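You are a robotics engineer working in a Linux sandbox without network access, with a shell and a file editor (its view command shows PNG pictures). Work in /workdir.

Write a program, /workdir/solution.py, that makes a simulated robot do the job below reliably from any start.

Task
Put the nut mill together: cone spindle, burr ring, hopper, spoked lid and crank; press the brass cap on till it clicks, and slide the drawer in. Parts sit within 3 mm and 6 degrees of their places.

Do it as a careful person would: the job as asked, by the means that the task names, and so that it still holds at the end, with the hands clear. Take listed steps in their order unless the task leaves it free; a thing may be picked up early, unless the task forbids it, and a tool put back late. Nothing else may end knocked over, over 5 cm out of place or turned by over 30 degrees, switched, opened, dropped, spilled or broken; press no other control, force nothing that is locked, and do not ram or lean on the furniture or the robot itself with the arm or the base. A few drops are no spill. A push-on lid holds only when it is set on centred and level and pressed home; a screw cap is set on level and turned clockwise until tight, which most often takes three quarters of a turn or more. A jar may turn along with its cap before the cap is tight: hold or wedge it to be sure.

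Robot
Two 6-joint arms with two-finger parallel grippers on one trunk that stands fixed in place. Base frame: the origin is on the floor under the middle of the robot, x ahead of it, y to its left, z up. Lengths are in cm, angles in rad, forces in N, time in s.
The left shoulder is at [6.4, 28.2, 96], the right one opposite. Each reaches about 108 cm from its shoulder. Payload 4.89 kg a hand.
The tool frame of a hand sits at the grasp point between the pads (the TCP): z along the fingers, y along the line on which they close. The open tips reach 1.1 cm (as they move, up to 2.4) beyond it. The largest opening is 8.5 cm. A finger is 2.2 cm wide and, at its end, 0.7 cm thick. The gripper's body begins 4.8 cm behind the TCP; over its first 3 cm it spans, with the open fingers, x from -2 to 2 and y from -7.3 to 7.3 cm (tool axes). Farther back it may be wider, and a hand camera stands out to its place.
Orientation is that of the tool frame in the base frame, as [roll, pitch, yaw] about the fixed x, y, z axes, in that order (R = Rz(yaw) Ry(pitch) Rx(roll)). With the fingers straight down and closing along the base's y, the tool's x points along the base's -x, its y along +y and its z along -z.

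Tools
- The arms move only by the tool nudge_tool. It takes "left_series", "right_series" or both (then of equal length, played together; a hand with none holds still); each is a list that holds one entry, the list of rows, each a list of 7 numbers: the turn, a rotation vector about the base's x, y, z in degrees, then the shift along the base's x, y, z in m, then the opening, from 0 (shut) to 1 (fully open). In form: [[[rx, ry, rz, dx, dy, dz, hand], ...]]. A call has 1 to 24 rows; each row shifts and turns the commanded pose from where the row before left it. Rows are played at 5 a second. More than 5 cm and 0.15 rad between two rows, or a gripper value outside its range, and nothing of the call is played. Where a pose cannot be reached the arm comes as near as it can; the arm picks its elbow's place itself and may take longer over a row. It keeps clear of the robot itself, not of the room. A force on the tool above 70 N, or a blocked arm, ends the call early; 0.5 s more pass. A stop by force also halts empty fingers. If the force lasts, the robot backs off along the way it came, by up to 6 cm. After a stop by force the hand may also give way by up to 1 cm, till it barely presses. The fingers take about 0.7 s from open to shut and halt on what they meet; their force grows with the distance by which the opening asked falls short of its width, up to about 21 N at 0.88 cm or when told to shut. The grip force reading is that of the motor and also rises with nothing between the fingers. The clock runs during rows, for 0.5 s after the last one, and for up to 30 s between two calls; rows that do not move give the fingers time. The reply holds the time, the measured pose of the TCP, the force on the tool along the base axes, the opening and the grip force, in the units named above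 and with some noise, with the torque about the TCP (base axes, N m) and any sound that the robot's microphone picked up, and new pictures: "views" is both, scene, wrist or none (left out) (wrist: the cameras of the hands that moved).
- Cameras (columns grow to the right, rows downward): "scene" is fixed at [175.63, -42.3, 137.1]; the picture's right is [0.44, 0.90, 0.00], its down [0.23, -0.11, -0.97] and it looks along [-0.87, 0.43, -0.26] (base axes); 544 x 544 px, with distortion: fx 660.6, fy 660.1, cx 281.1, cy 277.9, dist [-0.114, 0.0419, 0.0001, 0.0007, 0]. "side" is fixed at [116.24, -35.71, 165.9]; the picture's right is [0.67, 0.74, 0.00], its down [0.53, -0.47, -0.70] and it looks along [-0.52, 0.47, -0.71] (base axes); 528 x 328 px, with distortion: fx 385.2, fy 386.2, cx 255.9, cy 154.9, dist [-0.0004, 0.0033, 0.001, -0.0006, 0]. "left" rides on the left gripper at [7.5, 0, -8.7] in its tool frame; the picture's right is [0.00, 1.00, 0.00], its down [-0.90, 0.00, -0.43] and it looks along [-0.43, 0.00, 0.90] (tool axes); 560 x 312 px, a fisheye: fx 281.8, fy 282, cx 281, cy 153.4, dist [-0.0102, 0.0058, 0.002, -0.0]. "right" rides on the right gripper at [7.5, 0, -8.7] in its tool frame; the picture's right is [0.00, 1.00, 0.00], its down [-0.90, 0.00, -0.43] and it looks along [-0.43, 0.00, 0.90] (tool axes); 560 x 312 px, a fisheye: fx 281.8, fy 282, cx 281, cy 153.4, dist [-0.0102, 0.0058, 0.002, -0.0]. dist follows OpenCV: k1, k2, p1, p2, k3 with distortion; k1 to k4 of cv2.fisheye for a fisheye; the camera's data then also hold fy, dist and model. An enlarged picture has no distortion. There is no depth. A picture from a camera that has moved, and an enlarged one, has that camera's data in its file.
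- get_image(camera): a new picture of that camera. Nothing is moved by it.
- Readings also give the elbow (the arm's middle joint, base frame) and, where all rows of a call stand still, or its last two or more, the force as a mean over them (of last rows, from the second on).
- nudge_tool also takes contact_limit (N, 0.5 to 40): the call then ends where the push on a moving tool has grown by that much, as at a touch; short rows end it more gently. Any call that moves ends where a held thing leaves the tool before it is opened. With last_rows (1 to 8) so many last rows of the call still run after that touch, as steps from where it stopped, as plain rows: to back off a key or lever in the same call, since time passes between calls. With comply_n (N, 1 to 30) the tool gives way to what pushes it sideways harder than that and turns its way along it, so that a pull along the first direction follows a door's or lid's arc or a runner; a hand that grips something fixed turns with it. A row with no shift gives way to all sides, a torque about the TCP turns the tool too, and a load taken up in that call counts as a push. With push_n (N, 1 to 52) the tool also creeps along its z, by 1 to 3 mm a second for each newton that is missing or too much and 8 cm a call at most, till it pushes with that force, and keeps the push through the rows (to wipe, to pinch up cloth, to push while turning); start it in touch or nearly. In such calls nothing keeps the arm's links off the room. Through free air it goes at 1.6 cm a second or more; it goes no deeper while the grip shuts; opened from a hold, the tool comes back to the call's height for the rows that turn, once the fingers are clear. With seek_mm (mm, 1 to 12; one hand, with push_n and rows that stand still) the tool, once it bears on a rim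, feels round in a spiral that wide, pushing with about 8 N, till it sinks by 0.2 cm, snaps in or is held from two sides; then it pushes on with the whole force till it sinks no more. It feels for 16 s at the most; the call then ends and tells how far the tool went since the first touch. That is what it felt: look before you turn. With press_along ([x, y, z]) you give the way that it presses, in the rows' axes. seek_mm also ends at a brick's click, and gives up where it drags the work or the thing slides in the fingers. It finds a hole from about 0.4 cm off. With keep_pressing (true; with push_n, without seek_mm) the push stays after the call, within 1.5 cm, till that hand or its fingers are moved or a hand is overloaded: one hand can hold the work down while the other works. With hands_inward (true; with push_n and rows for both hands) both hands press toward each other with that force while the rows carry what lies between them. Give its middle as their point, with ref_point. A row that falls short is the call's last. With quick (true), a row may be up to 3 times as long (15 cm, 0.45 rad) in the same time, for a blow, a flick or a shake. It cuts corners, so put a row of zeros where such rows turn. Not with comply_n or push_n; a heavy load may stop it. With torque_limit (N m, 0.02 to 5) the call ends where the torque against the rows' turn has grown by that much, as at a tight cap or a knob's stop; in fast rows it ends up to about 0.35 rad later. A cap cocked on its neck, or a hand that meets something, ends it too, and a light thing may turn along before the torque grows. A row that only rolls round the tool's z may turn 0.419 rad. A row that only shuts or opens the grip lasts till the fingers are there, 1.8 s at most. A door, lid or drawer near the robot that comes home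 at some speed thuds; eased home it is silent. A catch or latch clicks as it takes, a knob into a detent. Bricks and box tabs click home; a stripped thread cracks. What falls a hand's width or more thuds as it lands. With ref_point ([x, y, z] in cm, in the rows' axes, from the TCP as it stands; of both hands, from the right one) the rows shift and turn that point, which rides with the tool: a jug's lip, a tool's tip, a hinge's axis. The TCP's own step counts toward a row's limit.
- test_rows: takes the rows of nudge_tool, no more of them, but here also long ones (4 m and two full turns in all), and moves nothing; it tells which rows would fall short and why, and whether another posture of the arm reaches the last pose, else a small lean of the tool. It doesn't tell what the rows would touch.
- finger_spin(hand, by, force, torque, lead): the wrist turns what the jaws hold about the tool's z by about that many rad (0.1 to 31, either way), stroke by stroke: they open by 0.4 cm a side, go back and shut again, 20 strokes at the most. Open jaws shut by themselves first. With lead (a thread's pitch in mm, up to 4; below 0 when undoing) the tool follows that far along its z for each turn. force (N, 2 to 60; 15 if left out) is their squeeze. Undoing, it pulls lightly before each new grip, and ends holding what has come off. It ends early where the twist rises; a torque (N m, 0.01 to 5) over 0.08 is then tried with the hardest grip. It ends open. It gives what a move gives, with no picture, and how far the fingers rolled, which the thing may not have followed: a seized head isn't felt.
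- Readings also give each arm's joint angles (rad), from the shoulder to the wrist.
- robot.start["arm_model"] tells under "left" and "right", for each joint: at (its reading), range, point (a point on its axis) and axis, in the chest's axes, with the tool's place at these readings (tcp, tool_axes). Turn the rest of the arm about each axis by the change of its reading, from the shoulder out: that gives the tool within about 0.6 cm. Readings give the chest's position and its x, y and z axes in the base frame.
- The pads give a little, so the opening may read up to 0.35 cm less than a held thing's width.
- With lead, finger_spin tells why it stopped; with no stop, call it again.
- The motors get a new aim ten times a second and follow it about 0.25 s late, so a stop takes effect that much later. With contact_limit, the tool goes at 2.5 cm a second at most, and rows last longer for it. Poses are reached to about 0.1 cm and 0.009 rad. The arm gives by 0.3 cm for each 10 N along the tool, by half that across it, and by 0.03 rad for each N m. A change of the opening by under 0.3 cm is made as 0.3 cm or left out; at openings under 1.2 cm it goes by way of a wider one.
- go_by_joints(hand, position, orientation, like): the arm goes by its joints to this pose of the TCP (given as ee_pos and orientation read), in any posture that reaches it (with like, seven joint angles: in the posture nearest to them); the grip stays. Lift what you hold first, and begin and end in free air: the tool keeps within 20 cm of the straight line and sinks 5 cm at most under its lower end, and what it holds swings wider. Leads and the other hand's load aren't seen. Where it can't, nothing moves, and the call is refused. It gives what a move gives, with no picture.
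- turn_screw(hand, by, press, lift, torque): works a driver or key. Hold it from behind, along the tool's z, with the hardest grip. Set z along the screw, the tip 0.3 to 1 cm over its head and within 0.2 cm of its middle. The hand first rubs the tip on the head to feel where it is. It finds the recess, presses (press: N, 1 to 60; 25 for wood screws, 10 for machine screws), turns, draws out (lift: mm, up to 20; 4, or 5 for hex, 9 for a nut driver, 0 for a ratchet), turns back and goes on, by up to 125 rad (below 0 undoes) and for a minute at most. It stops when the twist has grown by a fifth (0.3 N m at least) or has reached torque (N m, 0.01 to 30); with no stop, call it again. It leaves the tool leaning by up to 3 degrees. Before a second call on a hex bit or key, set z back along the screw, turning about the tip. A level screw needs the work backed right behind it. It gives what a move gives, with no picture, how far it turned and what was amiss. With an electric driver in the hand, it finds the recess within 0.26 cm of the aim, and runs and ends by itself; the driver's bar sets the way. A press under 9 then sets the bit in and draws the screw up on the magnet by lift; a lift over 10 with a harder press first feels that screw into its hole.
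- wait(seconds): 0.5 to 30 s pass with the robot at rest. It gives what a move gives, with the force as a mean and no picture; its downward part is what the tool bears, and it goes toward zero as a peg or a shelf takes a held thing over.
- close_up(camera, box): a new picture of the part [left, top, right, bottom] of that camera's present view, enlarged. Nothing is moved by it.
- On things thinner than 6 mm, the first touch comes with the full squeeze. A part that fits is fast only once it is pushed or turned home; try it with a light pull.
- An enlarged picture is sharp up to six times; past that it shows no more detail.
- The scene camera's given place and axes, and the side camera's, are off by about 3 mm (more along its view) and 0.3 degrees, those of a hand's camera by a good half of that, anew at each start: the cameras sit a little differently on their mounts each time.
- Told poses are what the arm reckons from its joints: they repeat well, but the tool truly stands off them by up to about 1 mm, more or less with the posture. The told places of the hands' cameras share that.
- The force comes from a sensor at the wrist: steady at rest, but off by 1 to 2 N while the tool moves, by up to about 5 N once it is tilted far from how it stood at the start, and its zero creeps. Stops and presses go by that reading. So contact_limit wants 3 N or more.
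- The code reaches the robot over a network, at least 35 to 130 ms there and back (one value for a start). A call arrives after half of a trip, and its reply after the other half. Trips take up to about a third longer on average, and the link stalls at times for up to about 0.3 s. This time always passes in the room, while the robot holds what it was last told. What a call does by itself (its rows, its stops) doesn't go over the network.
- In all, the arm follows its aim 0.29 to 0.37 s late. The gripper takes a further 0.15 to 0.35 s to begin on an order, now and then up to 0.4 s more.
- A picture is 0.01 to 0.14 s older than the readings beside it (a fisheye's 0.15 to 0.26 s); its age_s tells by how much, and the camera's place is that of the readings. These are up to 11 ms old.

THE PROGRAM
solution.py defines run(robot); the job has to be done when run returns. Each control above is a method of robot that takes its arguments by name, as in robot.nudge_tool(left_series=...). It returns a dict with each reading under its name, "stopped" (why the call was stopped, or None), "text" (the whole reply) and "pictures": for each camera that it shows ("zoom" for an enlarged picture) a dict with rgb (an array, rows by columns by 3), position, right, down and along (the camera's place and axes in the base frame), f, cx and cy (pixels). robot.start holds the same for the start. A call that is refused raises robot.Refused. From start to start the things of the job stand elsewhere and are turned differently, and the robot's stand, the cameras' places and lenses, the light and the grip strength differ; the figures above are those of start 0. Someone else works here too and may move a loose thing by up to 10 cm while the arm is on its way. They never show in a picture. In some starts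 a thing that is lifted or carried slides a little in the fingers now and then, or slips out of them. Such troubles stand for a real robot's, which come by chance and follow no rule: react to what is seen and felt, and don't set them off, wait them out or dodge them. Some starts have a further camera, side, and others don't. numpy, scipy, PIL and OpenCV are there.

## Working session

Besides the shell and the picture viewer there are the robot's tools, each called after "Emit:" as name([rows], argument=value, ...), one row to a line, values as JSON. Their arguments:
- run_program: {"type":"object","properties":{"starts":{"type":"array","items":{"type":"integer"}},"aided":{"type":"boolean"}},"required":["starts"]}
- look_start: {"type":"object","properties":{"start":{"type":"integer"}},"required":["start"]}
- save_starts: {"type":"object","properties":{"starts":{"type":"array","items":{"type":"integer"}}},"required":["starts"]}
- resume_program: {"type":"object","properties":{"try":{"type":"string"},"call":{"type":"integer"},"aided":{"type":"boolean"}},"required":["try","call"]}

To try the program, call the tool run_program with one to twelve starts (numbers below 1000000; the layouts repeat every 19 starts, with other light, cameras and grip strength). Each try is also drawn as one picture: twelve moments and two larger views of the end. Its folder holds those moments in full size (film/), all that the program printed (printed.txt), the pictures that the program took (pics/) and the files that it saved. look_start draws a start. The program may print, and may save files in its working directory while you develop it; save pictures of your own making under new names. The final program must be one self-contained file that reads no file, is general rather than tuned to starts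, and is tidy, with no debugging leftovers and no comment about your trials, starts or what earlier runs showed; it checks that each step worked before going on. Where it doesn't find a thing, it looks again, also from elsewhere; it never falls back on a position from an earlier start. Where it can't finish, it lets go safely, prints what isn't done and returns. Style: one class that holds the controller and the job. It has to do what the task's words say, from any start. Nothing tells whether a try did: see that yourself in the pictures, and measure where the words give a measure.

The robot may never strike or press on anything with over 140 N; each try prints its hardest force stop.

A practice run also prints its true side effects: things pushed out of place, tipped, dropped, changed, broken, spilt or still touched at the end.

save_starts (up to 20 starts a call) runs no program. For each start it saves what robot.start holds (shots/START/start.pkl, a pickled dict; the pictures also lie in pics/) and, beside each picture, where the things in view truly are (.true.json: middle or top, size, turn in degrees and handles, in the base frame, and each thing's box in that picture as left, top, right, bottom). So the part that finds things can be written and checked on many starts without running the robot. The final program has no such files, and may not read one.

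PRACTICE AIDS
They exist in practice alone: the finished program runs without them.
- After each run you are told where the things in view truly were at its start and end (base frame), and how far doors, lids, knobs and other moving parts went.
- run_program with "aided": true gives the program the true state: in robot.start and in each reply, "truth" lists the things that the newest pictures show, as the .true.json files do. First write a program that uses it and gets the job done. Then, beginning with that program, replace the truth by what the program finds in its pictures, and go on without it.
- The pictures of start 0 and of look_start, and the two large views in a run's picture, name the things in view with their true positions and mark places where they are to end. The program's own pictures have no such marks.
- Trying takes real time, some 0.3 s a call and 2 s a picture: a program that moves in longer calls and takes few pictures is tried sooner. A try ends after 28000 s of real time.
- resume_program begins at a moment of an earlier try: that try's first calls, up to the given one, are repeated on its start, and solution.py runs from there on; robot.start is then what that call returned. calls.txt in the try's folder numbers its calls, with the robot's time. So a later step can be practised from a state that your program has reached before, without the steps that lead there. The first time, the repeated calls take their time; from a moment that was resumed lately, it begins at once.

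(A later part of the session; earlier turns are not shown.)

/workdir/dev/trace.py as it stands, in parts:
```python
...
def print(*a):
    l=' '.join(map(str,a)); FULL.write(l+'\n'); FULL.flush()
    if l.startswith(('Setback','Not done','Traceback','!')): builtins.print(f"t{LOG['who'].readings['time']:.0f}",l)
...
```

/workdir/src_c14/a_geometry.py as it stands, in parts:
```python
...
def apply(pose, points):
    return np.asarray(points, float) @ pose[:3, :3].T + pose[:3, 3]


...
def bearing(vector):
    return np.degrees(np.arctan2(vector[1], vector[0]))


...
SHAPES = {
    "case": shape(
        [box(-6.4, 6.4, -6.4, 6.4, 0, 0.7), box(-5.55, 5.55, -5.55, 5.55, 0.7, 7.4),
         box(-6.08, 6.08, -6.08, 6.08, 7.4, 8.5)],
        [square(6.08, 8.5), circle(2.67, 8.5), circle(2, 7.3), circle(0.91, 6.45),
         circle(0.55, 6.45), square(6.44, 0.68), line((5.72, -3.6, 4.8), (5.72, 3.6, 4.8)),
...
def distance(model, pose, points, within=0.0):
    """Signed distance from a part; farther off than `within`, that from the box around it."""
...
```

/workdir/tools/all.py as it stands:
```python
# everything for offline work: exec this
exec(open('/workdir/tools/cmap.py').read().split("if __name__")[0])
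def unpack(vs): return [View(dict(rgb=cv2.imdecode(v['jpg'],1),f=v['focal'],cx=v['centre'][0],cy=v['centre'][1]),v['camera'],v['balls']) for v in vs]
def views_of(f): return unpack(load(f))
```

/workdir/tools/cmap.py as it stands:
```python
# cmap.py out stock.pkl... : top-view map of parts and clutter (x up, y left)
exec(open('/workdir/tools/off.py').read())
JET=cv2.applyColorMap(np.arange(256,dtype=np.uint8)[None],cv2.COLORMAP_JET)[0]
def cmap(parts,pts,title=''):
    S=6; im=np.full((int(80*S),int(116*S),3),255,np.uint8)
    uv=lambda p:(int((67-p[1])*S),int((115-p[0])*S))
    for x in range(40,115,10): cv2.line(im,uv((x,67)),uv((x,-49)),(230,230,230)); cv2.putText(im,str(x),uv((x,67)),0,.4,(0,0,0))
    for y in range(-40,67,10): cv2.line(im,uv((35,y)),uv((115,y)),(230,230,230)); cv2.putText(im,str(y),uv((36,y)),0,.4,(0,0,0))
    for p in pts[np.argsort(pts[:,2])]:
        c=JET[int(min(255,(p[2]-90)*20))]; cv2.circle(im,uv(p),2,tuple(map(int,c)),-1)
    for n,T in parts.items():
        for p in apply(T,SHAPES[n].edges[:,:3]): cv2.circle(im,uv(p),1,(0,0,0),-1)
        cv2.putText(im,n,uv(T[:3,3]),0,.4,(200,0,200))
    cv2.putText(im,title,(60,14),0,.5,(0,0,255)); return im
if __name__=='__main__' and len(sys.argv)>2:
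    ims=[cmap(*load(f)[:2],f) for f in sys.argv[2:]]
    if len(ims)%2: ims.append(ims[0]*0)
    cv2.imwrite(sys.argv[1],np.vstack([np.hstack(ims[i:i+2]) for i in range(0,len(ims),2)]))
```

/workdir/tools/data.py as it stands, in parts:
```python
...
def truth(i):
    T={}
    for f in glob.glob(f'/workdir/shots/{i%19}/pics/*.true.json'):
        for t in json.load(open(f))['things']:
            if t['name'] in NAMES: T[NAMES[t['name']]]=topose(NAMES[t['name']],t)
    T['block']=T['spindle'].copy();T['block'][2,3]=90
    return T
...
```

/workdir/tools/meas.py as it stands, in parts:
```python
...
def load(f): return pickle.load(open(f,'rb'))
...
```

Emit:
run_program(starts=[151,152,153,154,155,156,157,158,159])

```text
start 151: the program ran to its end; ended at 541 s after 267 calls; force stops 0; side effects: none; picture: runs/042_start151/film.png
truly, at the start (base frame, cm): nut mill case middle [68.3, -3.3, 94.2], turned -68.0 degrees; cone spindle middle [68.0, 17.3, 97.1], turned -73.0 degrees; burr ring middle [53.7, -6.3, 91.2], turned -29.0 degrees; hopper middle [72.2, -26.2, 92.7], turned -148.0 degrees; spoked lid middle [57.1, -27.4, 91.3], turned 28.0 degrees; crank middle [63.2, 26.8, 92.0], turned -7.0 degrees; mill drawer middle [55.3, 14.9, 92.2], turned -17.0 degrees; brass cap middle [78.7, 10.8, 90.9], turned -95.0 degrees; spindle block middle [68.0, 17.3, 90.9], turned -73.0 degrees
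truly, at the end (base frame, cm): nut mill case middle [68.3, -3.3, 94.2], turned -68.0 degrees; cone spindle middle [68.3, -3.3, 101.7], turned -66.0 degrees; burr ring middle [68.3, -3.3, 98.5], turned -68.0 degrees; hopper middle [68.3, -3.4, 101.2], turned -140.0 degrees; spoked lid middle [68.3, -3.3, 104.6], turned 24.0 degrees; crank middle [72.2, -1.6, 107.8], turned 24.0 degrees; mill drawer middle [65.9, -4.2, 93.2], turned -68.0 degrees; brass cap middle [68.4, -3.3, 108.3], turned -102.0 degrees
truly, parts that move: hanging ring turns from -80 (shut) to 80 (open) degrees: -0 at the start, -0 to -0 on the way, -0 at the end; kitchen scale tare button slides from 0 (shut) to 2 (open) mm: -0 at the start, -0 to -0 on the way, -0 at the end

start 152: the program ran to its end; ended at 586 s after 285 calls; force stops 0; side effects: none; picture: runs/042_start152/film.png
truly, at the start (base frame, cm): nut mill case middle [77.4, 12.2, 94.2], turned 154.0 degrees; cone spindle middle [80.7, 29.7, 97.1], turned -103.0 degrees; burr ring middle [85.3, -11.2, 91.2], turned 180.0 degrees; hopper middle [71.7, -3.0, 92.7], turned -90.0 degrees; spoked lid middle [70.2, -16.5, 91.3], turned 57.0 degrees; crank middle [71.1, 29.6, 92.0], turned 109.0 degrees; mill drawer middle [74.5, 49.8, 92.2], turned 117.0 degrees; brass cap middle [91.2, 15.6, 90.9], turned 156.0 degrees; spindle block middle [80.7, 29.7, 90.9], turned -103.0 degrees
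truly, at the end (base frame, cm): nut mill case middle [77.6, 12.2, 94.2], turned -146.0 degrees; cone spindle middle [77.5, 12.2, 101.7], turned -148.0 degrees; burr ring middle [77.6, 12.2, 98.5], turned -146.0 degrees; hopper middle [77.6, 12.2, 101.2], turned -84.0 degrees; spoked lid middle [77.5, 12.2, 104.6], turned 62.0 degrees; crank middle [74.0, 9.9, 107.8], turned -148.0 degrees; mill drawer middle [76.2, 14.3, 93.2], turned -146.0 degrees; brass cap middle [77.5, 12.1, 108.3], turned 159.0 degrees
truly, parts that move: kitchen scale tare button slides from 0 (shut) to 2 (open) mm: -0 at the start, -0 to -0 on the way, -0 at the end

start 153: the program ran to its end; ended at 541 s after 270 calls; force stops 0; side effects: none; picture: runs/042_start153/film.png
truly, at the start (base frame, cm): nut mill case middle [80.0, 14.3, 94.2], turned -84.0 degrees; cone spindle middle [82.6, 30.9, 97.1], turned -104.0 degrees; burr ring middle [66.4, 19.2, 91.2], turned 50.0 degrees; hopper middle [79.7, -3.1, 92.7], turned 77.0 degrees; spoked lid middle [73.0, -18.2, 91.3], turned -28.0 degrees; crank middle [68.5, 33.0, 92.0], turned 77.0 degrees; mill drawer middle [75.3, 51.5, 92.2], turned 61.0 degrees; brass cap middle [76.5, 37.8, 90.9], turned -138.0 degrees
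truly, at the end (base frame, cm): nut mill case middle [80.0, 14.3, 94.2], turned -84.0 degrees; cone spindle middle [80.0, 14.3, 101.7], turned -84.0 degrees; burr ring middle [80.1, 14.3, 98.5], turned 96.0 degrees; hopper middle [80.1, 14.3, 101.2], turned 87.0 degrees; spoked lid middle [80.1, 14.3, 104.6], turned -16.0 degrees; crank middle [79.6, 18.5, 107.8], turned 96.0 degrees; mill drawer middle [77.5, 14.0, 93.2], turned -84.0 degrees; brass cap middle [80.1, 14.4, 108.3], turned -134.0 degrees
truly, parts that move: kitchen scale tare button slides from 0 (shut) to 2 (open) mm: -0 at the start, -0 to -0 on the way, -0 at the end

start 154: the program ran to its end; ended at 705 s after 337 calls; force stops 0; side effects: none; picture: runs/042_start154/film.png
truly, at the start (base frame, cm): nut mill case middle [76.1, 8.0, 94.2], turned -74.0 degrees; cone spindle middle [84.2, 21.7, 97.1], turned -89.0 degrees; burr ring middle [63.0, -1.8, 91.2], turned -87.0 degrees; hopper middle [83.9, -9.5, 92.7], turned -81.0 degrees; spoked lid middle [69.1, -23.5, 91.3], turned 138.0 degrees; crank middle [91.4, 29.1, 92.0], turned 180.0 degrees; mill drawer middle [70.9, 27.0, 92.2], turned -87.0 degrees; brass cap middle [93.4, 18.1, 90.9], turned 118.0 degrees; spindle block middle [84.2, 21.7, 90.9], turned -89.0 degrees
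truly, at the end (base frame, cm): nut mill case middle [76.1, 8.0, 94.2], turned -74.0 degrees; cone spindle middle [76.1, 8.0, 101.7], turned -75.0 degrees; burr ring middle [76.2, 7.9, 98.5], turned -74.0 degrees; hopper middle [76.1, 8.0, 101.2], turned -77.0 degrees; spoked lid middle [76.1, 8.0, 104.6], turned 135.0 degrees; crank middle [75.0, 12.0, 107.8], turned 106.0 degrees; mill drawer middle [73.7, 7.2, 93.2], turned -74.0 degrees; brass cap middle [76.1, 8.0, 108.3], turned 118.0 degrees
truly, parts that move: kitchen scale tare button slides from 0 (shut) to 2 (open) mm: -0 at the start, -0 to -0 on the way, -0 at the end
t188 Setback: the ring is not where it was.

start 155: the program ran to its end; ended at 583 s after 281 calls; force stops 0; side effects: none; picture: runs/042_start155/film.png
truly, at the start (base frame, cm): nut mill case middle [78.4, 19.8, 94.2], turned 173.0 degrees; cone spindle middle [78.6, 33.4, 97.1], turned -107.0 degrees; burr ring middle [67.1, 35.1, 91.2], turned 63.0 degrees; hopper middle [80.0, 3.7, 92.7], turned -61.0 degrees; spoked lid middle [78.0, -12.5, 91.3], turned 2.0 degrees; crank middle [98.3, 33.2, 92.0], turned -68.0 degrees; mill drawer middle [71.0, 46.8, 92.2], turned 86.0 degrees; brass cap middle [62.8, 9.5, 90.9], turned -71.0 degrees
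truly, at the end (base frame, cm): nut mill case middle [75.9, 19.9, 94.2], turned -137.0 degrees; cone spindle middle [75.9, 19.9, 101.7], turned -137.0 degrees; burr ring middle [75.9, 20.0, 98.5], turned 43.0 degrees; hopper middle [75.9, 19.9, 101.2], turned -60.0 degrees; spoked lid middle [75.9, 19.9, 104.6], turned -3.0 degrees; crank middle [72.8, 17.1, 107.8], turned -137.0 degrees; mill drawer middle [74.3, 21.9, 93.2], turned -137.0 degrees; brass cap middle [75.9, 19.8, 108.3], turned -73.0 degrees
truly, parts that move: kitchen scale tare button slides from 0 (shut) to 2 (open) mm: -0 at the start, -0 to -0 on the way, -0 at the end

start 156: the program ran to its end; ended at 543 s after 265 calls; force stops 0; side effects: none; picture: runs/042_start156/film.png
truly, at the start (base frame, cm): nut mill case middle [73.7, 7.1, 94.2], turned -82.0 degrees; cone spindle middle [75.3, 24.3, 97.1], turned -113.0 degrees; burr ring middle [60.0, 1.7, 91.2], turned -17.0 degrees; hopper middle [76.3, -11.4, 92.7], turned 35.0 degrees; spoked lid middle [60.7, -10.8, 91.3], turned 77.0 degrees; crank middle [64.9, 43.4, 92.0], turned -77.0 degrees; mill drawer middle [61.1, 24.2, 92.2], turned -172.0 degrees; brass cap middle [86.6, 15.1, 90.9], turned 16.0 degrees; spindle block middle [75.3, 24.3, 90.9], turned -113.0 degrees
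truly, at the end (base frame, cm): nut mill case middle [73.7, 7.1, 94.2], turned -82.0 degrees; cone spindle middle [73.7, 7.1, 101.7], turned -82.0 degrees; burr ring middle [73.7, 7.1, 98.5], turned -83.0 degrees; hopper middle [73.7, 7.2, 101.2], turned 46.0 degrees; spoked lid middle [73.7, 7.1, 104.6], turned 90.0 degrees; crank middle [74.4, 2.9, 107.8], turned -82.0 degrees; mill drawer middle [71.2, 6.7, 93.2], turned -82.0 degrees; brass cap middle [73.7, 7.0, 108.3], turned -5.0 degrees
truly, parts that move: kitchen scale tare button slides from 0 (shut) to 2 (open) mm: -0 at the start, -0 to -0 on the way, -0 at the end

start 157: the program ran to its end; ended at 863 s after 413 calls; force stops 0; side effects: none; picture: runs/042_start157/film.png
truly, at the start (base frame, cm): nut mill case middle [69.3, 6.2, 94.2], turned -98.0 degrees; cone spindle middle [75.8, 24.8, 97.1], turned -116.0 degrees; burr ring middle [55.6, -4.4, 91.2], turned -62.0 degrees; hopper middle [74.0, -8.4, 92.7], turned -94.0 degrees; spoked lid middle [59.1, -18.2, 91.3], turned -79.0 degrees; crank middle [64.0, 37.6, 92.0], turned -125.0 degrees; mill drawer middle [61.7, 24.8, 92.2], turned 103.0 degrees; brass cap middle [59.0, 9.1, 90.9], turned -111.0 degrees; spindle block middle [75.8, 24.8, 90.9], turned -116.0 degrees
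truly, at the end (base frame, cm): nut mill case middle [69.3, 6.2, 94.2], turned -98.0 degrees; cone spindle middle [69.3, 6.1, 101.7], turned -99.0 degrees; burr ring middle [69.2, 6.1, 98.5], turned -98.0 degrees; hopper middle [69.3, 6.2, 101.2], turned -82.0 degrees; spoked lid middle [69.3, 6.1, 104.6], turned -88.0 degrees; crank middle [68.7, 1.9, 107.8], turned -98.0 degrees; mill drawer middle [66.8, 6.6, 93.2], turned -98.0 degrees; brass cap middle [69.3, 6.0, 108.3], turned -105.0 degrees
truly, parts that move: hanging ring turns from -80 (shut) to 80 (open) degrees: -0 at the start, -0 to -0 on the way, -0 at the end; kitchen scale tare button slides from 0 (shut) to 2 (open) mm: -0 at the start, -0 to -0 on the way, -0 at the end
t247 Setback: the hopper is not where it was.
t640 !SLIP drawer at [59.78 24.39 93.  ] yaw 12.9 lean 0.0 case [69.4   5.96] heard 
t640 Setback: the drawer slipped out of the fingers.

start 158: the program ran to its end; ended at 874 s after 426 calls; force stops 0; side effects: none; picture: runs/042_start158/film.png
truly, at the start (base frame, cm): nut mill case middle [82.5, 4.7, 94.2], turned -89.0 degrees; cone spindle middle [83.7, 23.7, 97.1], turned -76.0 degrees; burr ring middle [70.3, -4.0, 91.2], turned 49.0 degrees; hopper middle [87.9, -16.2, 92.7], turned 84.0 degrees; spoked lid middle [73.5, -19.3, 91.3], turned -147.0 degrees; crank middle [78.3, 41.3, 92.0], turned -93.0 degrees; mill drawer middle [70.9, 24.3, 92.2], turned 23.0 degrees; brass cap middle [93.0, 6.9, 90.9], turned 21.0 degrees
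truly, at the end (base frame, cm): nut mill case middle [82.3, 0.7, 94.2], turned -88.0 degrees; cone spindle middle [82.3, 0.7, 101.7], turned -87.0 degrees; burr ring middle [82.3, 0.7, 98.5], turned 92.0 degrees; hopper middle [82.3, 0.7, 101.2], turned 86.0 degrees; spoked lid middle [82.3, 0.7, 104.6], turned -148.0 degrees; crank middle [82.5, -3.6, 107.8], turned -87.0 degrees; mill drawer middle [79.8, 0.5, 93.2], turned -88.0 degrees; brass cap middle [82.3, 0.6, 108.3], turned 13.0 degrees
truly, parts that move: kitchen scale tare button slides from 0 (shut) to 2 (open) mm: -0 at the start, -0 to -0 on the way, -0 at the end
t336 !SLIP lid at [ 82.04 -16.   105.02] yaw 2.7 lean 0.4 case [82.3   0.82] heard 
t336 Setback: the lid slipped out of the fingers.
t660 !SLIP drawer at [69.67 10.24 93.55] yaw -154.2 lean 0.5 case [82.24  0.64] heard 
t660 Setback: the drawer slipped out of the fingers.

start 159: the program ran to its end; ended at 733 s after 336 calls; force stops 0; side effects: none; picture: runs/042_start159/film.png
truly, at the start (base frame, cm): nut mill case middle [78.9, 14.5, 94.2], turned -93.0 degrees; cone spindle middle [79.7, 31.3, 97.1], turned -127.0 degrees; burr ring middle [65.6, 5.5, 91.2], turned -63.0 degrees; hopper middle [78.6, -1.9, 92.7], turned -156.0 degrees; spoked lid middle [65.4, -15.7, 91.3], turned 100.0 degrees; crank middle [90.5, 18.8, 92.0], turned -88.0 degrees; mill drawer middle [64.5, 19.3, 92.2], turned -9.0 degrees; brass cap middle [76.5, 38.9, 90.9], turned -51.0 degrees; spindle block middle [79.7, 31.3, 90.9], turned -127.0 degrees
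truly, at the end (base frame, cm): nut mill case middle [78.9, 14.5, 94.2], turned -93.0 degrees; cone spindle middle [78.9, 14.5, 101.7], turned -94.0 degrees; burr ring middle [78.9, 14.6, 98.5], turned -94.0 degrees; hopper middle [78.9, 14.6, 101.2], turned -143.0 degrees; spoked lid middle [78.9, 14.5, 104.6], turned 104.0 degrees; crank middle [78.6, 10.3, 107.8], turned -94.0 degrees; mill drawer middle [76.4, 14.6, 93.2], turned -93.0 degrees; brass cap middle [78.9, 14.4, 108.3], turned -55.0 degrees
truly, parts that move: kitchen scale tare button slides from 0 (shut) to 2 (open) mm: -0 at the start, -0 to -0 on the way, -0 at the end
t204 !SLIP ring at [67.09  5.84 98.74] yaw 9.7 lean 0.1 case [78.86 14.47] heard 
t204 Setback: the ring slipped out of the fingers.
```

View /workdir/runs/042_start152/film.png

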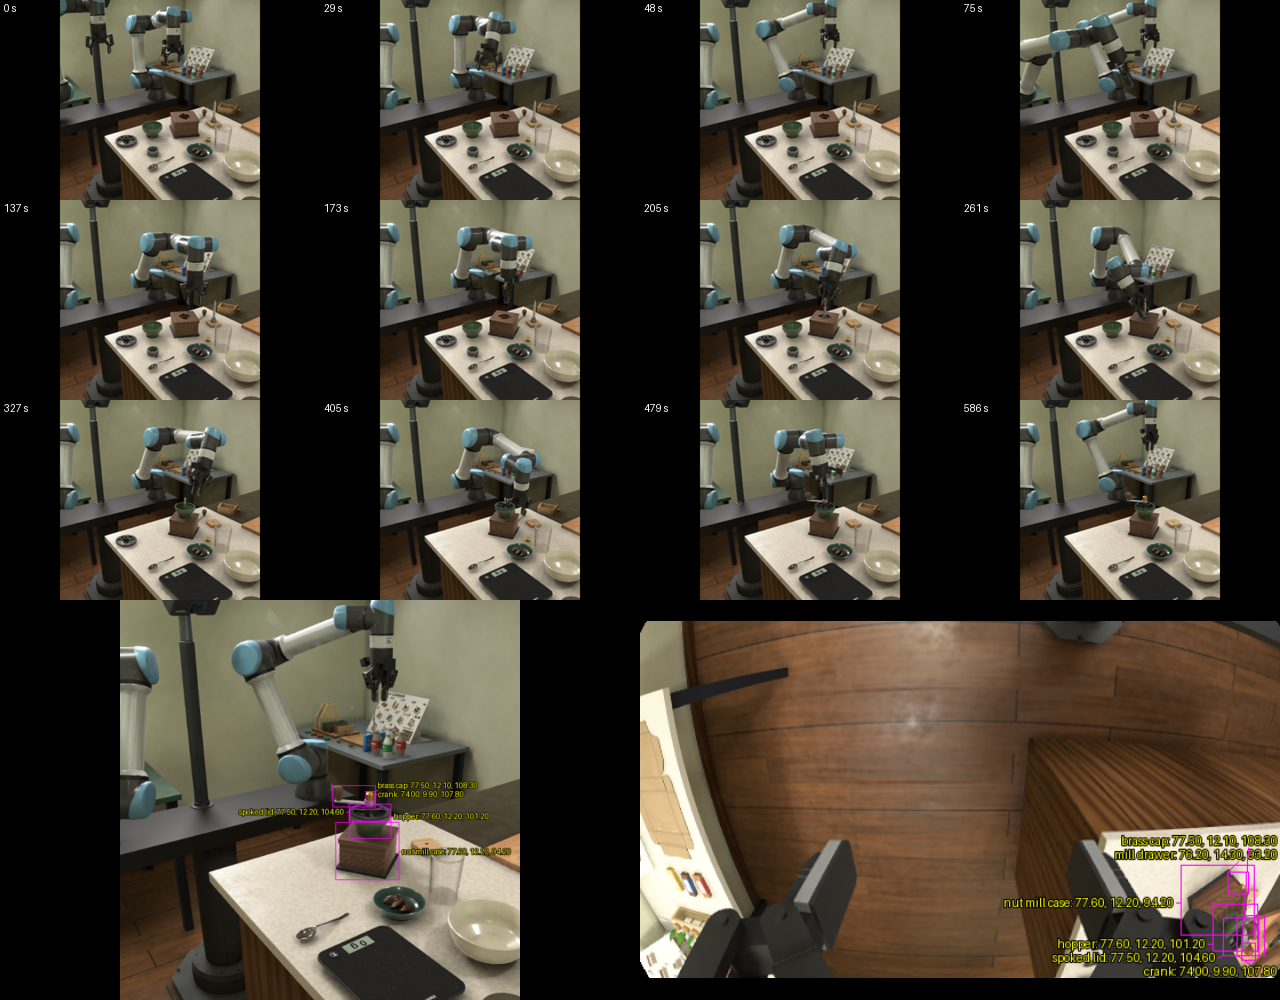

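```bash
cd /workdir; for d in runs/042_*; do echo "$d $(grep -E '^SEAT' $d/log.txt | sed 's/SEAT //' | tr -s ' ' | tr '\n' ' ') $(grep MEM $d/log.txt)"; done | cut -c1-260; grep -h "sup 0\.[0-6]" runs/042_*/log.txt | awk '{print $2}' | sort | uniq -c; grep -c "stop=" runs/042_*/log.txt | tr '\n' ' '
```

```text
runs/042_start151 spindle [ 0. 0. -0.04] 0.1 ring [ 0.02 0.06 -0.01] 0.2 hopper [ 0.03 0.16 -0.04] 0.5 lid [-0. 0.01 0.04] 0.3 crank [-0.18 0.02 -0.01] 0.5 cap [-0.14 0.01 -0.15] 0.6 drawer [-0.02 -0.07 -0.02] 0.0  MEM 316 cpu 117
runs/042_start152 spindle [ 0.02 0.02 -0.03] 0.2 ring [ 0.01 0.01 -0.04] 0.6 hopper [ 0.06 -0.05 -0.01] 0.2 lid [-0.01 0.05 0.02] 0.3 crank [0.05 0.11 0.16] 4.4 cap [-0.05 0.04 0.01] 3.5 drawer [-0.05 0.01 -0.02] 0.0  MEM 315 cpu 111
runs/042_start153 spindle [-0.04 0.02 0.01] 0.2 ring [-0. 0. 0.06] 0.3 hopper [-0.06 0.03 0.03] 0.1 lid [0.01 0.01 0.08] 0.1 crank [-0.06 -0.12 0.08] 3.0 cap [-0.06 -0.09 -0.08] 1.2 drawer [-0. 0. -0.01] 0.0  MEM 314 cpu 108
runs/042_start154 spindle [-0.01 0.04 0.02] 0.1 ring [0. 0.03 0.01] 0.4 hopper [ 0.03 -0. -0.01] 0.1 lid [ 0.07 -0.02 0.06] 0.1 crank [ 0.05 -0.05 0.1 ] 4.3 cap [ 0.06 -0.1 -0.04] 1.0 drawer [ 0.02 0.07 -0.02] 0.0  MEM 383 cpu 193
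runs/042_start155 spindle [ 0.04 -0.01 -0.05] 0.1 ring [ 0.02 -0.03 -0.02] 0.2 hopper [0.03 0. 0.01] 0.1 lid [0.02 0. 0.07] 0.1 crank [0.05 0.12 0.05] 2.7 cap [-0.05 0.09 -0.09] 0.5 drawer [-0.04 -0.08 -0.01] 0.0  MEM 312 cpu 112
runs/042_start156 spindle [-0.01 -0.01 0.03] 0.1 ring [ 0. -0.04 0.02] 0.4 hopper [-0.02 -0.02 0.02] 0.3 lid [0.05 0.02 0.04] 0.2 crank [-0.02 0.14 0.14] 4.6 cap [ 0. 0.08 -0.14] 0.6 drawer [ 0.02 0.1 -0. ] 0.0  MEM 318 cpu 107
runs/042_start157 spindle [0.01 0.04 0.04] 0.2 ring [0.02 0.01 0.03] 0.2 hopper [ 0.03 -0.04 0.02] 0.2 lid [-0.04 0.01 0.08] 0.2 crank [-0.09 0.04 0.14] 3.6 cap [ 0.08 0.07 -0.06] 1.6 drawer [ 0. -0.06 -0.02] 0.0  MEM 378 cpu 231
runs/042_start158 spindle [-0.04 -0.02 -0.01] 0.1 ring [-0.01 -0.02 -0.03] 0.4 hopper [-0.07 0.11 -0.1 ] 0.4 lid [ 0.01 -0.02 0.05] 0.2 crank [0.02 0.12 0.05] 3.6 cap [ 0.01 0.14 -0.07] 0.9 drawer [ 0.02 0.08 -0.02] 0.0  MEM 369 cpu 221
runs/042_start159 spindle [-0.02 -0.03 0.06] 0.1 ring [ 0.01 -0.03 0.06] 0.2 hopper [ 0.04 -0.04 0.09] 0.2 lid [-0.01 -0.03 0.08] 0.2 crank [0.07 0.06 0.18] 4.0 cap [ 0.02 0.11 -0.12] 0.9 drawer [ 0.05 0.06 -0.03] 0.0  MEM 386 cpu 200
      3 cap
     15 crank
     36 drawer
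    117 hopper
    103 lid
     24 ring
      3 spindle
runs/042_start151/log.txt:9 runs/042_start152/log.txt:7 runs/042_start153/log.txt:9 runs/042_start154/log.txt:9 runs/042_start155/log.txt:7 runs/042_start156/log.txt:6 runs/042_start157/log.txt:10 runs/042_start158/log.txt:8 runs/042_start159/log.txt:8 
```

Emit:
run_program(starts=[160,161,162,163,164,165,166,167,168])

```text
start 160: the program ran to its end; ended at 580 s after 285 calls; force stops 0; side effects: none; picture: runs/043_start160/film.png
truly, at the start (base frame, cm): nut mill case middle [75.7, -3.6, 94.2], turned 93.0 degrees; cone spindle middle [80.5, 15.8, 97.1], turned -61.0 degrees; burr ring middle [61.8, -1.5, 91.2], turned 138.0 degrees; hopper middle [77.8, -21.8, 92.7], turned -17.0 degrees; spoked lid middle [64.1, -18.4, 91.3], turned 170.0 degrees; crank middle [67.1, 25.3, 92.0], turned 124.0 degrees; mill drawer middle [66.2, 11.2, 92.2], turned 97.0 degrees; brass cap middle [59.7, 34.4, 90.9], turned -179.0 degrees
truly, at the end (base frame, cm): nut mill case middle [75.7, -3.5, 94.2], turned -157.0 degrees; cone spindle middle [75.7, -3.5, 101.7], turned -70.0 degrees; burr ring middle [75.8, -3.5, 98.5], turned -157.0 degrees; hopper middle [75.7, -3.4, 101.2], turned -6.0 degrees; spoked lid middle [75.8, -3.5, 104.6], turned 176.0 degrees; crank middle [71.8, -5.0, 107.8], turned -160.0 degrees; mill drawer middle [74.8, -1.1, 93.2], turned -157.0 degrees; brass cap middle [75.7, -3.6, 108.3], turned -175.0 degrees
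truly, parts that move: kitchen scale tare button slides from 0 (shut) to 2 (open) mm: -0 at the start, -0 to -0 on the way, -0 at the end

start 161: the program ran to its end; ended at 562 s after 271 calls; force stops 0; side effects: none; picture: runs/043_start161/film.png
truly, at the start (base frame, cm): nut mill case middle [64.0, 2.0, 94.2], turned -90.0 degrees; cone spindle middle [70.0, 15.7, 97.1], turned -125.0 degrees; burr ring middle [47.1, -0.5, 91.2], turned 124.0 degrees; hopper middle [59.7, -11.7, 92.7], turned -166.0 degrees; spoked lid middle [52.8, -26.5, 91.3], turned 95.0 degrees; crank middle [63.5, 31.9, 92.0], turned 58.0 degrees; mill drawer middle [54.2, 16.8, 92.2], turned -88.0 degrees; brass cap middle [50.4, 30.1, 90.9], turned -65.0 degrees; spindle block middle [70.0, 15.7, 90.9], turned -125.0 degrees; teaspoon middle [78.5, -22.0, 90.7], turned -82.0 degrees; dried date middle [80.2, -5.6, 91.5], turned -95.0 degrees; kitchen scale tare button middle [88.4, -26.5, 91.9], slid to -0.0 (shut 0.0, open 0.2); dried date middle [82.3, -5.7, 91.4], turned -88.0 degrees
truly, at the end (base frame, cm): nut mill case middle [64.0, 2.0, 94.2], turned -90.0 degrees; cone spindle middle [64.0, 2.0, 101.7], turned -90.0 degrees; burr ring middle [64.0, 2.0, 98.5], turned 90.0 degrees; hopper middle [64.0, 2.0, 101.2], turned -165.0 degrees; spoked lid middle [64.0, 2.0, 104.6], turned 90.0 degrees; crank middle [64.0, 6.2, 107.8], turned 90.0 degrees; mill drawer middle [61.5, 1.9, 93.2], turned -90.0 degrees; brass cap middle [64.0, 2.1, 108.3], turned -65.0 degrees
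truly, parts that move: kitchen scale tare button slides from 0 (shut) to 2 (open) mm: -0 at the start, -0 to -0 on the way, -0 at the end; hanging ring turns from -80 (shut) to 80 (open) degrees: -0 at the start, -0 to -0 on the way, -0 at the end

start 162: the program ran to its end; ended at 899 s after 411 calls; force stops 0; side effects: none; picture: runs/043_start162/film.png
truly, at the start (base frame, cm): nut mill case middle [67.1, 12.3, 94.2], turned -109.0 degrees; cone spindle middle [72.8, 27.4, 97.1], turned -82.0 degrees; burr ring middle [53.1, 11.5, 91.2], turned -126.0 degrees; hopper middle [62.7, -3.2, 92.7], turned -84.0 degrees; spoked lid middle [60.8, -18.0, 91.3], turned 82.0 degrees; crank middle [59.5, 47.7, 92.0], turned -95.0 degrees; mill drawer middle [57.6, 29.9, 92.2], turned -102.0 degrees; brass cap middle [49.2, 45.9, 90.9], turned 134.0 degrees; teaspoon middle [78.5, -12.0, 90.7], turned -82.0 degrees; spindle block middle [72.8, 27.4, 90.9], turned -82.0 degrees; kitchen scale tare button middle [88.4, -16.5, 91.9], slid to -0.0 (shut 0.0, open 0.2); dried date middle [80.2, 4.4, 91.5], turned -95.0 degrees
truly, at the end (base frame, cm): nut mill case middle [67.1, 12.3, 94.2], turned -109.0 degrees; cone spindle middle [67.0, 12.3, 101.7], turned -108.0 degrees; burr ring middle [67.1, 12.3, 98.5], turned -110.0 degrees; hopper middle [67.1, 12.4, 101.2], turned -93.0 degrees; spoked lid middle [67.0, 12.3, 104.6], turned 83.0 degrees; crank middle [65.7, 8.3, 107.8], turned -109.0 degrees; mill drawer middle [64.7, 13.2, 93.2], turned -109.0 degrees; brass cap middle [67.0, 12.2, 108.3], turned 121.0 degrees
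truly, parts that move: kitchen scale tare button slides from 0 (shut) to 2 (open) mm: -0 at the start, -0 to -0 on the way, -0 at the end
t505 !SLIP drawer at [55.26 19.19 93.95] yaw 162.2 lean 0.3 case [67.05 12.3 ] heard 
t505 Setback: the drawer slipped out of the fingers.
t664 !SLIP drawer at [58.89 27.7  92.87] yaw 167.3 lean 0.2 case [67.13 12.28] heard 
t664 Setback: the drawer slipped out of the fingers.

start 163: the program ran to its end; ended at 563 s after 269 calls; force stops 0; side effects: none; picture: runs/043_start163/film.png
truly, at the start (base frame, cm): nut mill case middle [60.4, -3.0, 94.2], turned 172.0 degrees; cone spindle middle [77.8, 7.7, 97.1], turned -92.0 degrees; burr ring middle [75.9, -6.2, 91.2], turned -103.0 degrees; hopper middle [71.8, -22.8, 92.7], turned -62.0 degrees; spoked lid middle [55.2, -22.6, 91.3], turned -40.0 degrees; crank middle [68.8, 27.7, 92.0], turned 30.0 degrees; mill drawer middle [59.6, 12.4, 92.2], turned -81.0 degrees; brass cap middle [63.3, 35.5, 90.9], turned 74.0 degrees; spindle block middle [77.8, 7.7, 90.9], turned -92.0 degrees
truly, at the end (base frame, cm): nut mill case middle [60.4, -3.0, 94.2], turned 172.0 degrees; cone spindle middle [60.4, -3.0, 101.7], turned -97.0 degrees; burr ring middle [60.4, -3.0, 98.5], turned 172.0 degrees; hopper middle [60.4, -3.0, 101.2], turned -54.0 degrees; spoked lid middle [60.4, -3.0, 104.6], turned -34.0 degrees; crank middle [64.6, -3.5, 107.8], turned -8.0 degrees; mill drawer middle [60.8, -0.5, 93.2], turned 172.0 degrees; brass cap middle [60.5, -3.0, 108.3], turned 82.0 degrees
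truly, parts that move: hanging ring turns from -80 (shut) to 80 (open) degrees: -0 at the start, -0 to -0 on the way, -0 at the end; kitchen scale tare button slides from 0 (shut) to 2 (open) mm: -0 at the start, -0 to -0 on the way, -0 at the end

start 164: the program ran to its end; ended at 549 s after 266 calls; force stops 0; side effects: none; picture: runs/043_start164/film.png
truly, at the start (base frame, cm): nut mill case middle [69.7, 6.5, 94.2], turned -54.0 degrees; cone spindle middle [84.6, 14.3, 97.1], turned -102.0 degrees; burr ring middle [64.9, -10.0, 91.2], turned -147.0 degrees; hopper middle [83.1, -15.5, 92.7], turned 93.0 degrees; spoked lid middle [70.8, -21.0, 91.3], turned 87.0 degrees; crank middle [78.1, 25.7, 92.0], turned -159.0 degrees; mill drawer middle [66.2, 24.0, 92.2], turned -1.0 degrees; brass cap middle [85.3, 35.9, 90.9], turned -102.0 degrees
truly, at the end (base frame, cm): nut mill case middle [69.7, 6.5, 94.2], turned -54.0 degrees; cone spindle middle [69.7, 6.5, 101.7], turned -144.0 degrees; burr ring middle [69.7, 6.5, 98.5], turned 127.0 degrees; hopper middle [69.7, 6.5, 101.2], turned 97.0 degrees; spoked lid middle [69.7, 6.5, 104.6], turned 92.0 degrees; crank middle [73.1, 9.1, 107.8], turned 36.0 degrees; mill drawer middle [67.7, 5.0, 93.2], turned -54.0 degrees; brass cap middle [69.8, 6.6, 108.3], turned -96.0 degrees
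truly, parts that move: hanging ring turns from -80 (shut) to 80 (open) degrees: -0 at the start, -0 to -0 on the way, -0 at the end; kitchen scale tare button slides from 0 (shut) to 2 (open) mm: -0 at the start, -0 to -0 on the way, -0 at the end

start 165: the program ran to its end; ended at 567 s after 271 calls; force stops 0; side effects: none; picture: runs/043_start165/film.png
truly, at the start (base frame, cm): nut mill case middle [63.9, 4.7, 94.2], turned -93.0 degrees; cone spindle middle [72.0, 17.2, 97.1], turned -95.0 degrees; burr ring middle [49.4, -7.3, 91.2], turned 117.0 degrees; hopper middle [61.3, -11.8, 92.7], turned -99.0 degrees; spoked lid middle [64.8, -26.0, 91.3], turned -157.0 degrees; crank middle [56.4, 26.7, 92.0], turned -106.0 degrees; mill drawer middle [50.2, 10.2, 92.2], turned 172.0 degrees; brass cap middle [54.6, 35.9, 90.9], turned -73.0 degrees; spindle block middle [72.0, 17.2, 90.9], turned -95.0 degrees; teaspoon middle [78.5, -22.0, 90.7], turned -82.0 degrees; kitchen scale tare button middle [88.4, -26.5, 91.9], slid to -0.0 (shut 0.0, open 0.2); drinking glass middle [84.5, 6.0, 95.5], turned -90.0 degrees; dried date middle [80.2, -5.6, 91.5], turned -95.0 degrees; dried date middle [82.3, -5.7, 91.4], turned -88.0 degrees; date dish middle [82.5, -5.5, 91.4], turned -90.0 degrees
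truly, at the end (base frame, cm): nut mill case middle [63.9, 4.7, 94.2], turned -93.0 degrees; cone spindle middle [63.9, 4.6, 101.7], turned -92.0 degrees; burr ring middle [63.8, 4.7, 98.5], turned 87.0 degrees; hopper middle [63.9, 4.7, 101.2], turned -86.0 degrees; spoked lid middle [63.9, 4.7, 104.6], turned -152.0 degrees; crank middle [63.7, 0.4, 107.8], turned -93.0 degrees; mill drawer middle [61.3, 4.7, 93.2], turned -93.0 degrees; brass cap middle [63.8, 4.6, 108.3], turned -76.0 degrees
truly, parts that move: kitchen scale tare button slides from 0 (shut) to 2 (open) mm: -0 at the start, -0 to -0 on the way, -0 at the end; hanging ring turns from -80 (shut) to 80 (open) degrees: -0 at the start, -0 to -0 on the way, -0 at the end

start 166: the program ran to its end; ended at 696 s after 338 calls; force stops 0; side effects: none; picture: runs/043_start166/film.png
truly, at the start (base frame, cm): nut mill case middle [71.3, -6.5, 94.2], turned -105.0 degrees; cone spindle middle [84.3, 10.4, 97.1], turned -108.0 degrees; burr ring middle [58.0, -9.8, 91.2], turned -65.0 degrees; hopper middle [77.9, -28.7, 92.7], turned 19.0 degrees; spoked lid middle [62.9, -29.0, 91.3], turned 93.0 degrees; crank middle [87.4, 20.2, 92.0], turned 166.0 degrees; mill drawer middle [66.8, 17.9, 92.2], turned -70.0 degrees; brass cap middle [74.8, 29.5, 90.9], turned 113.0 degrees
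truly, at the end (base frame, cm): nut mill case middle [71.3, -6.5, 94.2], turned -105.0 degrees; cone spindle middle [71.3, -6.5, 101.7], turned -103.0 degrees; burr ring middle [71.3, -6.5, 98.5], turned -105.0 degrees; hopper middle [71.3, -6.5, 101.2], turned 19.0 degrees; spoked lid middle [71.3, -6.5, 104.6], turned 113.0 degrees; crank middle [72.2, -2.3, 107.8], turned 77.0 degrees; mill drawer middle [68.8, -5.9, 93.2], turned -105.0 degrees; brass cap middle [71.3, -6.4, 108.3], turned 119.0 degrees
truly, parts that move: hanging ring turns from -80 (shut) to 80 (open) degrees: -0 at the start, -0 to -0 on the way, -0 at the end; kitchen scale tare button slides from 0 (shut) to 2 (open) mm: -0 at the start, -0 to -0 on the way, -0 at the end
t301 !SLIP lid at [ 68.87 -20.82 101.32] yaw 2.0 lean 0.5 case [71.33 -6.44] heard 
t301 Setback: the lid slipped out of the fingers.

start 167: the program ran to its end; ended at 606 s after 284 calls; force stops 0; side effects: none; picture: runs/043_start167/film.png
truly, at the start (base frame, cm): nut mill case middle [64.7, -2.8, 94.2], turned 164.0 degrees; cone spindle middle [75.9, 15.2, 97.1], turned -97.0 degrees; burr ring middle [52.6, -30.4, 91.2], turned 103.0 degrees; hopper middle [73.3, -17.7, 92.7], turned -91.0 degrees; spoked lid middle [63.7, -31.2, 91.3], turned -18.0 degrees; crank middle [60.4, 10.2, 92.0], turned -16.0 degrees; mill drawer middle [63.0, 29.9, 92.2], turned 63.0 degrees; brass cap middle [60.5, 18.2, 90.9], turned 169.0 degrees; spindle block middle [75.9, 15.2, 90.9], turned -97.0 degrees
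truly, at the end (base frame, cm): nut mill case middle [64.6, -2.7, 94.2], turned -176.0 degrees; cone spindle middle [64.6, -2.7, 101.7], turned -87.0 degrees; burr ring middle [64.6, -2.7, 98.5], turned -177.0 degrees; hopper middle [64.6, -2.6, 101.2], turned -84.0 degrees; spoked lid middle [64.6, -2.7, 104.6], turned -13.0 degrees; crank middle [68.8, -2.5, 107.8], turned 3.0 degrees; mill drawer middle [64.6, -0.2, 93.2], turned -176.0 degrees; brass cap middle [64.7, -2.7, 108.3], turned 171.0 degrees
truly, parts that move: hanging ring turns from -80 (shut) to 80 (open) degrees: -0 at the start, -0 to -0 on the way, -0 at the end; kitchen scale tare button slides from 0 (shut) to 2 (open) mm: -0 at the start, -0 to -0 on the way, -0 at the end

start 168: the program ran to its end; ended at 529 s after 273 calls; force stops 0; side effects: none; picture: runs/043_start168/film.png
truly, at the start (base frame, cm): nut mill case middle [87.7, 17.7, 94.2], turned -86.0 degrees; cone spindle middle [93.7, 33.4, 97.1], turned -111.0 degrees; burr ring middle [72.0, 10.5, 91.2], turned 97.0 degrees; hopper middle [89.1, 2.0, 92.7], turned -93.0 degrees; spoked lid middle [75.4, -9.6, 91.3], turned -157.0 degrees; crank middle [73.5, 52.0, 92.0], turned -124.0 degrees; mill drawer middle [78.4, 37.4, 92.2], turned -72.0 degrees; brass cap middle [72.6, 20.7, 90.9], turned 49.0 degrees
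truly, at the end (base frame, cm): nut mill case middle [87.7, 17.7, 94.2], turned -86.0 degrees; cone spindle middle [87.8, 17.6, 101.7], turned -86.0 degrees; burr ring middle [87.7, 17.6, 98.5], turned 94.0 degrees; hopper middle [87.8, 17.7, 101.2], turned -88.0 degrees; spoked lid middle [87.8, 17.7, 104.6], turned -160.0 degrees; crank middle [88.1, 13.4, 107.8], turned -86.0 degrees; mill drawer middle [85.2, 17.6, 93.2], turned -86.0 degrees; brass cap middle [87.8, 17.6, 108.3], turned 52.0 degrees
truly, parts that move: kitchen scale tare button slides from 0 (shut) to 2 (open) mm: -0 at the start, -0 to -0 on the way, -0 at the end
```

```bash
cd /workdir; cat > /tmp/q.py <<'EOF'
exec(open('/workdir/tools/all.py').read())
ST=load('/workdir/tools/stands.pkl')
for L in range(19):
    P=truth(L); J=job(L); J.clutter=cKDTree(ST[L][1]); c=P['case'][:3,3]
    names=[n for n in P if n!='spindle']
    g=min((distance(SHAPES[a],P[a],apply(P[b],SHAPES[b].skin),20).min(),a,b) for a in names for b in names if a!=b)
    gc=min((J.clutter.query(apply(P[b],SHAPES[b].skin))[0].min(),b) for b in names)
    print(L,'case',np.round(c[:2]),round(bearing(P['case'][:3,0])),' '.join('%s%s'%(n[:2],np.round(P[n][:2,3]-c[:2]).astype(int)) for n in names if n!='case'),'gap %.1f %s %s'%g,'cl %.1f %s'%gc)
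EOF
timeout 200 python3 /tmp/q.py
```

```text
0 case [77. 12.] 64 ri[  8 -23] ho[ -6 -15] li[ -7 -29] cr[-5 14] dr[-5 37] ca[14  3] bl[ 3 18] gap 3.5 crank block cl 2.7 cap
1 case [80. 14.] -174 ri[-14   5] ho[  0 -17] li[ -7 -32] cr[-12  15] dr[-6 38] ca[-4 23] bl[ 3 17] gap 3.8 cap block cl 4.5 case
2 case [76.  8.] -164 ri[-13 -10] ho[  8 -18] li[ -7 -32] cr[19 21] dr[-3 19] ca[17 10] bl[ 8 14] gap 2.6 block case cl 3.7 crank
3 case [78. 20.] 83 ri[-11  15] ho[  2 -16] li[  0 -32] cr[18 17] dr[-9 27] ca[-16 -10] bl[ 0 14] gap 3.4 case block cl 4.4 crank
4 case [74.  7.] -172 ri[-14  -5] ho[  3 -18] li[-13 -18] cr[-10  40] dr[-12  15] ca[13  8] bl[ 2 17] gap 4.8 case ring cl 3.4 cap
5 case [69.  6.] 172 ri[-14 -11] ho[  5 -15] li[-10 -24] cr[-3 35] dr[-9 18] ca[-10   3] bl[ 6 19] gap 3.2 cap case cl 4.3 hopper
6 case [82.  5.] -179 ri[-12  -9] ho[  5 -21] li[ -9 -24] cr[-4 41] dr[-12  21] ca[10  2] bl[ 1 19] gap 3.1 cap case cl 5.0 hopper
7 case [79. 14.] 177 ri[-13  -9] ho[  0 -16] li[-14 -30] cr[11  8] dr[-14   7] ca[-2 24] bl[ 1 17] gap 3.0 cap block cl 4.1 crank
8 case [76. -4.] 3 ri[-14   2] ho[  2 -18] li[-12 -15] cr[-6 26] dr[-11  15] ca[-16  38] bl[ 5 19] gap 4.5 crank drawer cl 3.2 case
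9 case [64.  2.] -180 ri[-17  -2] ho[ -4 -14] li[-11 -28] cr[-3 26] dr[-8 15] ca[-14  28] bl[ 6 14] gap 2.9 case block cl 5.6 case
10 case [67. 12.] 161 ri[-14  -1] ho[ -4 -16] li[ -6 -30] cr[-7 39] dr[-8 17] ca[-18  34] bl[ 6 15] gap 4.0 ring case cl 4.1 case
11 case [60. -3.] 82 ri[16 -3] ho[ 11 -20] li[ -5 -20] cr[ 5 29] dr[ 1 16] ca[ 3 38] bl[17 11] gap 3.1 case drawer cl 4.0 ring
12 case [70.  6.] -144 ri[ -5 -16] ho[ 13 -22] li[  1 -28] cr[12 21] dr[-3 19] ca[16 29] bl[15  8] gap 3.2 crank drawer cl 1.5 block
13 case [64.  5.] 177 ri[-14 -12] ho[ -3 -16] li[  1 -31] cr[-6 26] dr[-14   4] ca[-9 31] bl[ 8 12] gap 3.0 drawer case cl 7.1 case
14 case [71. -6.] 165 ri[-13  -3] ho[  7 -22] li[ -8 -22] cr[20 26] dr[-3 25] ca[ 4 36] bl[13 17] gap 3.0 ring case cl 2.9 crank
15 case [65. -3.] 74 ri[-12 -28] ho[  9 -15] li[ -1 -28] cr[-8 14] dr[-3 34] ca[-4 21] bl[11 18] gap 3.7 ring lid cl 2.1 drawer
16 case [88. 18.] -176 ri[-16  -7] ho[  1 -16] li[-12 -27] cr[-12  38] dr[-8 20] ca[-15   3] bl[ 6 16] gap 5.1 case hopper cl 2.3 case
17 case [78. 18.] 80 ri[  2 -28] ho[ -3 -16] li[-17 -24] cr[ 3 25] dr[-16   8] ca[-13  27] bl[ 6 14] gap 4.4 case block cl 3.7 case
18 case [68. -3.] -158 ri[-15  -3] ho[  4 -23] li[-11 -24] cr[-9 31] dr[-12  20] ca[10 14] bl[ 0 21] gap 3.5 block drawer cl 5.2 case
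```

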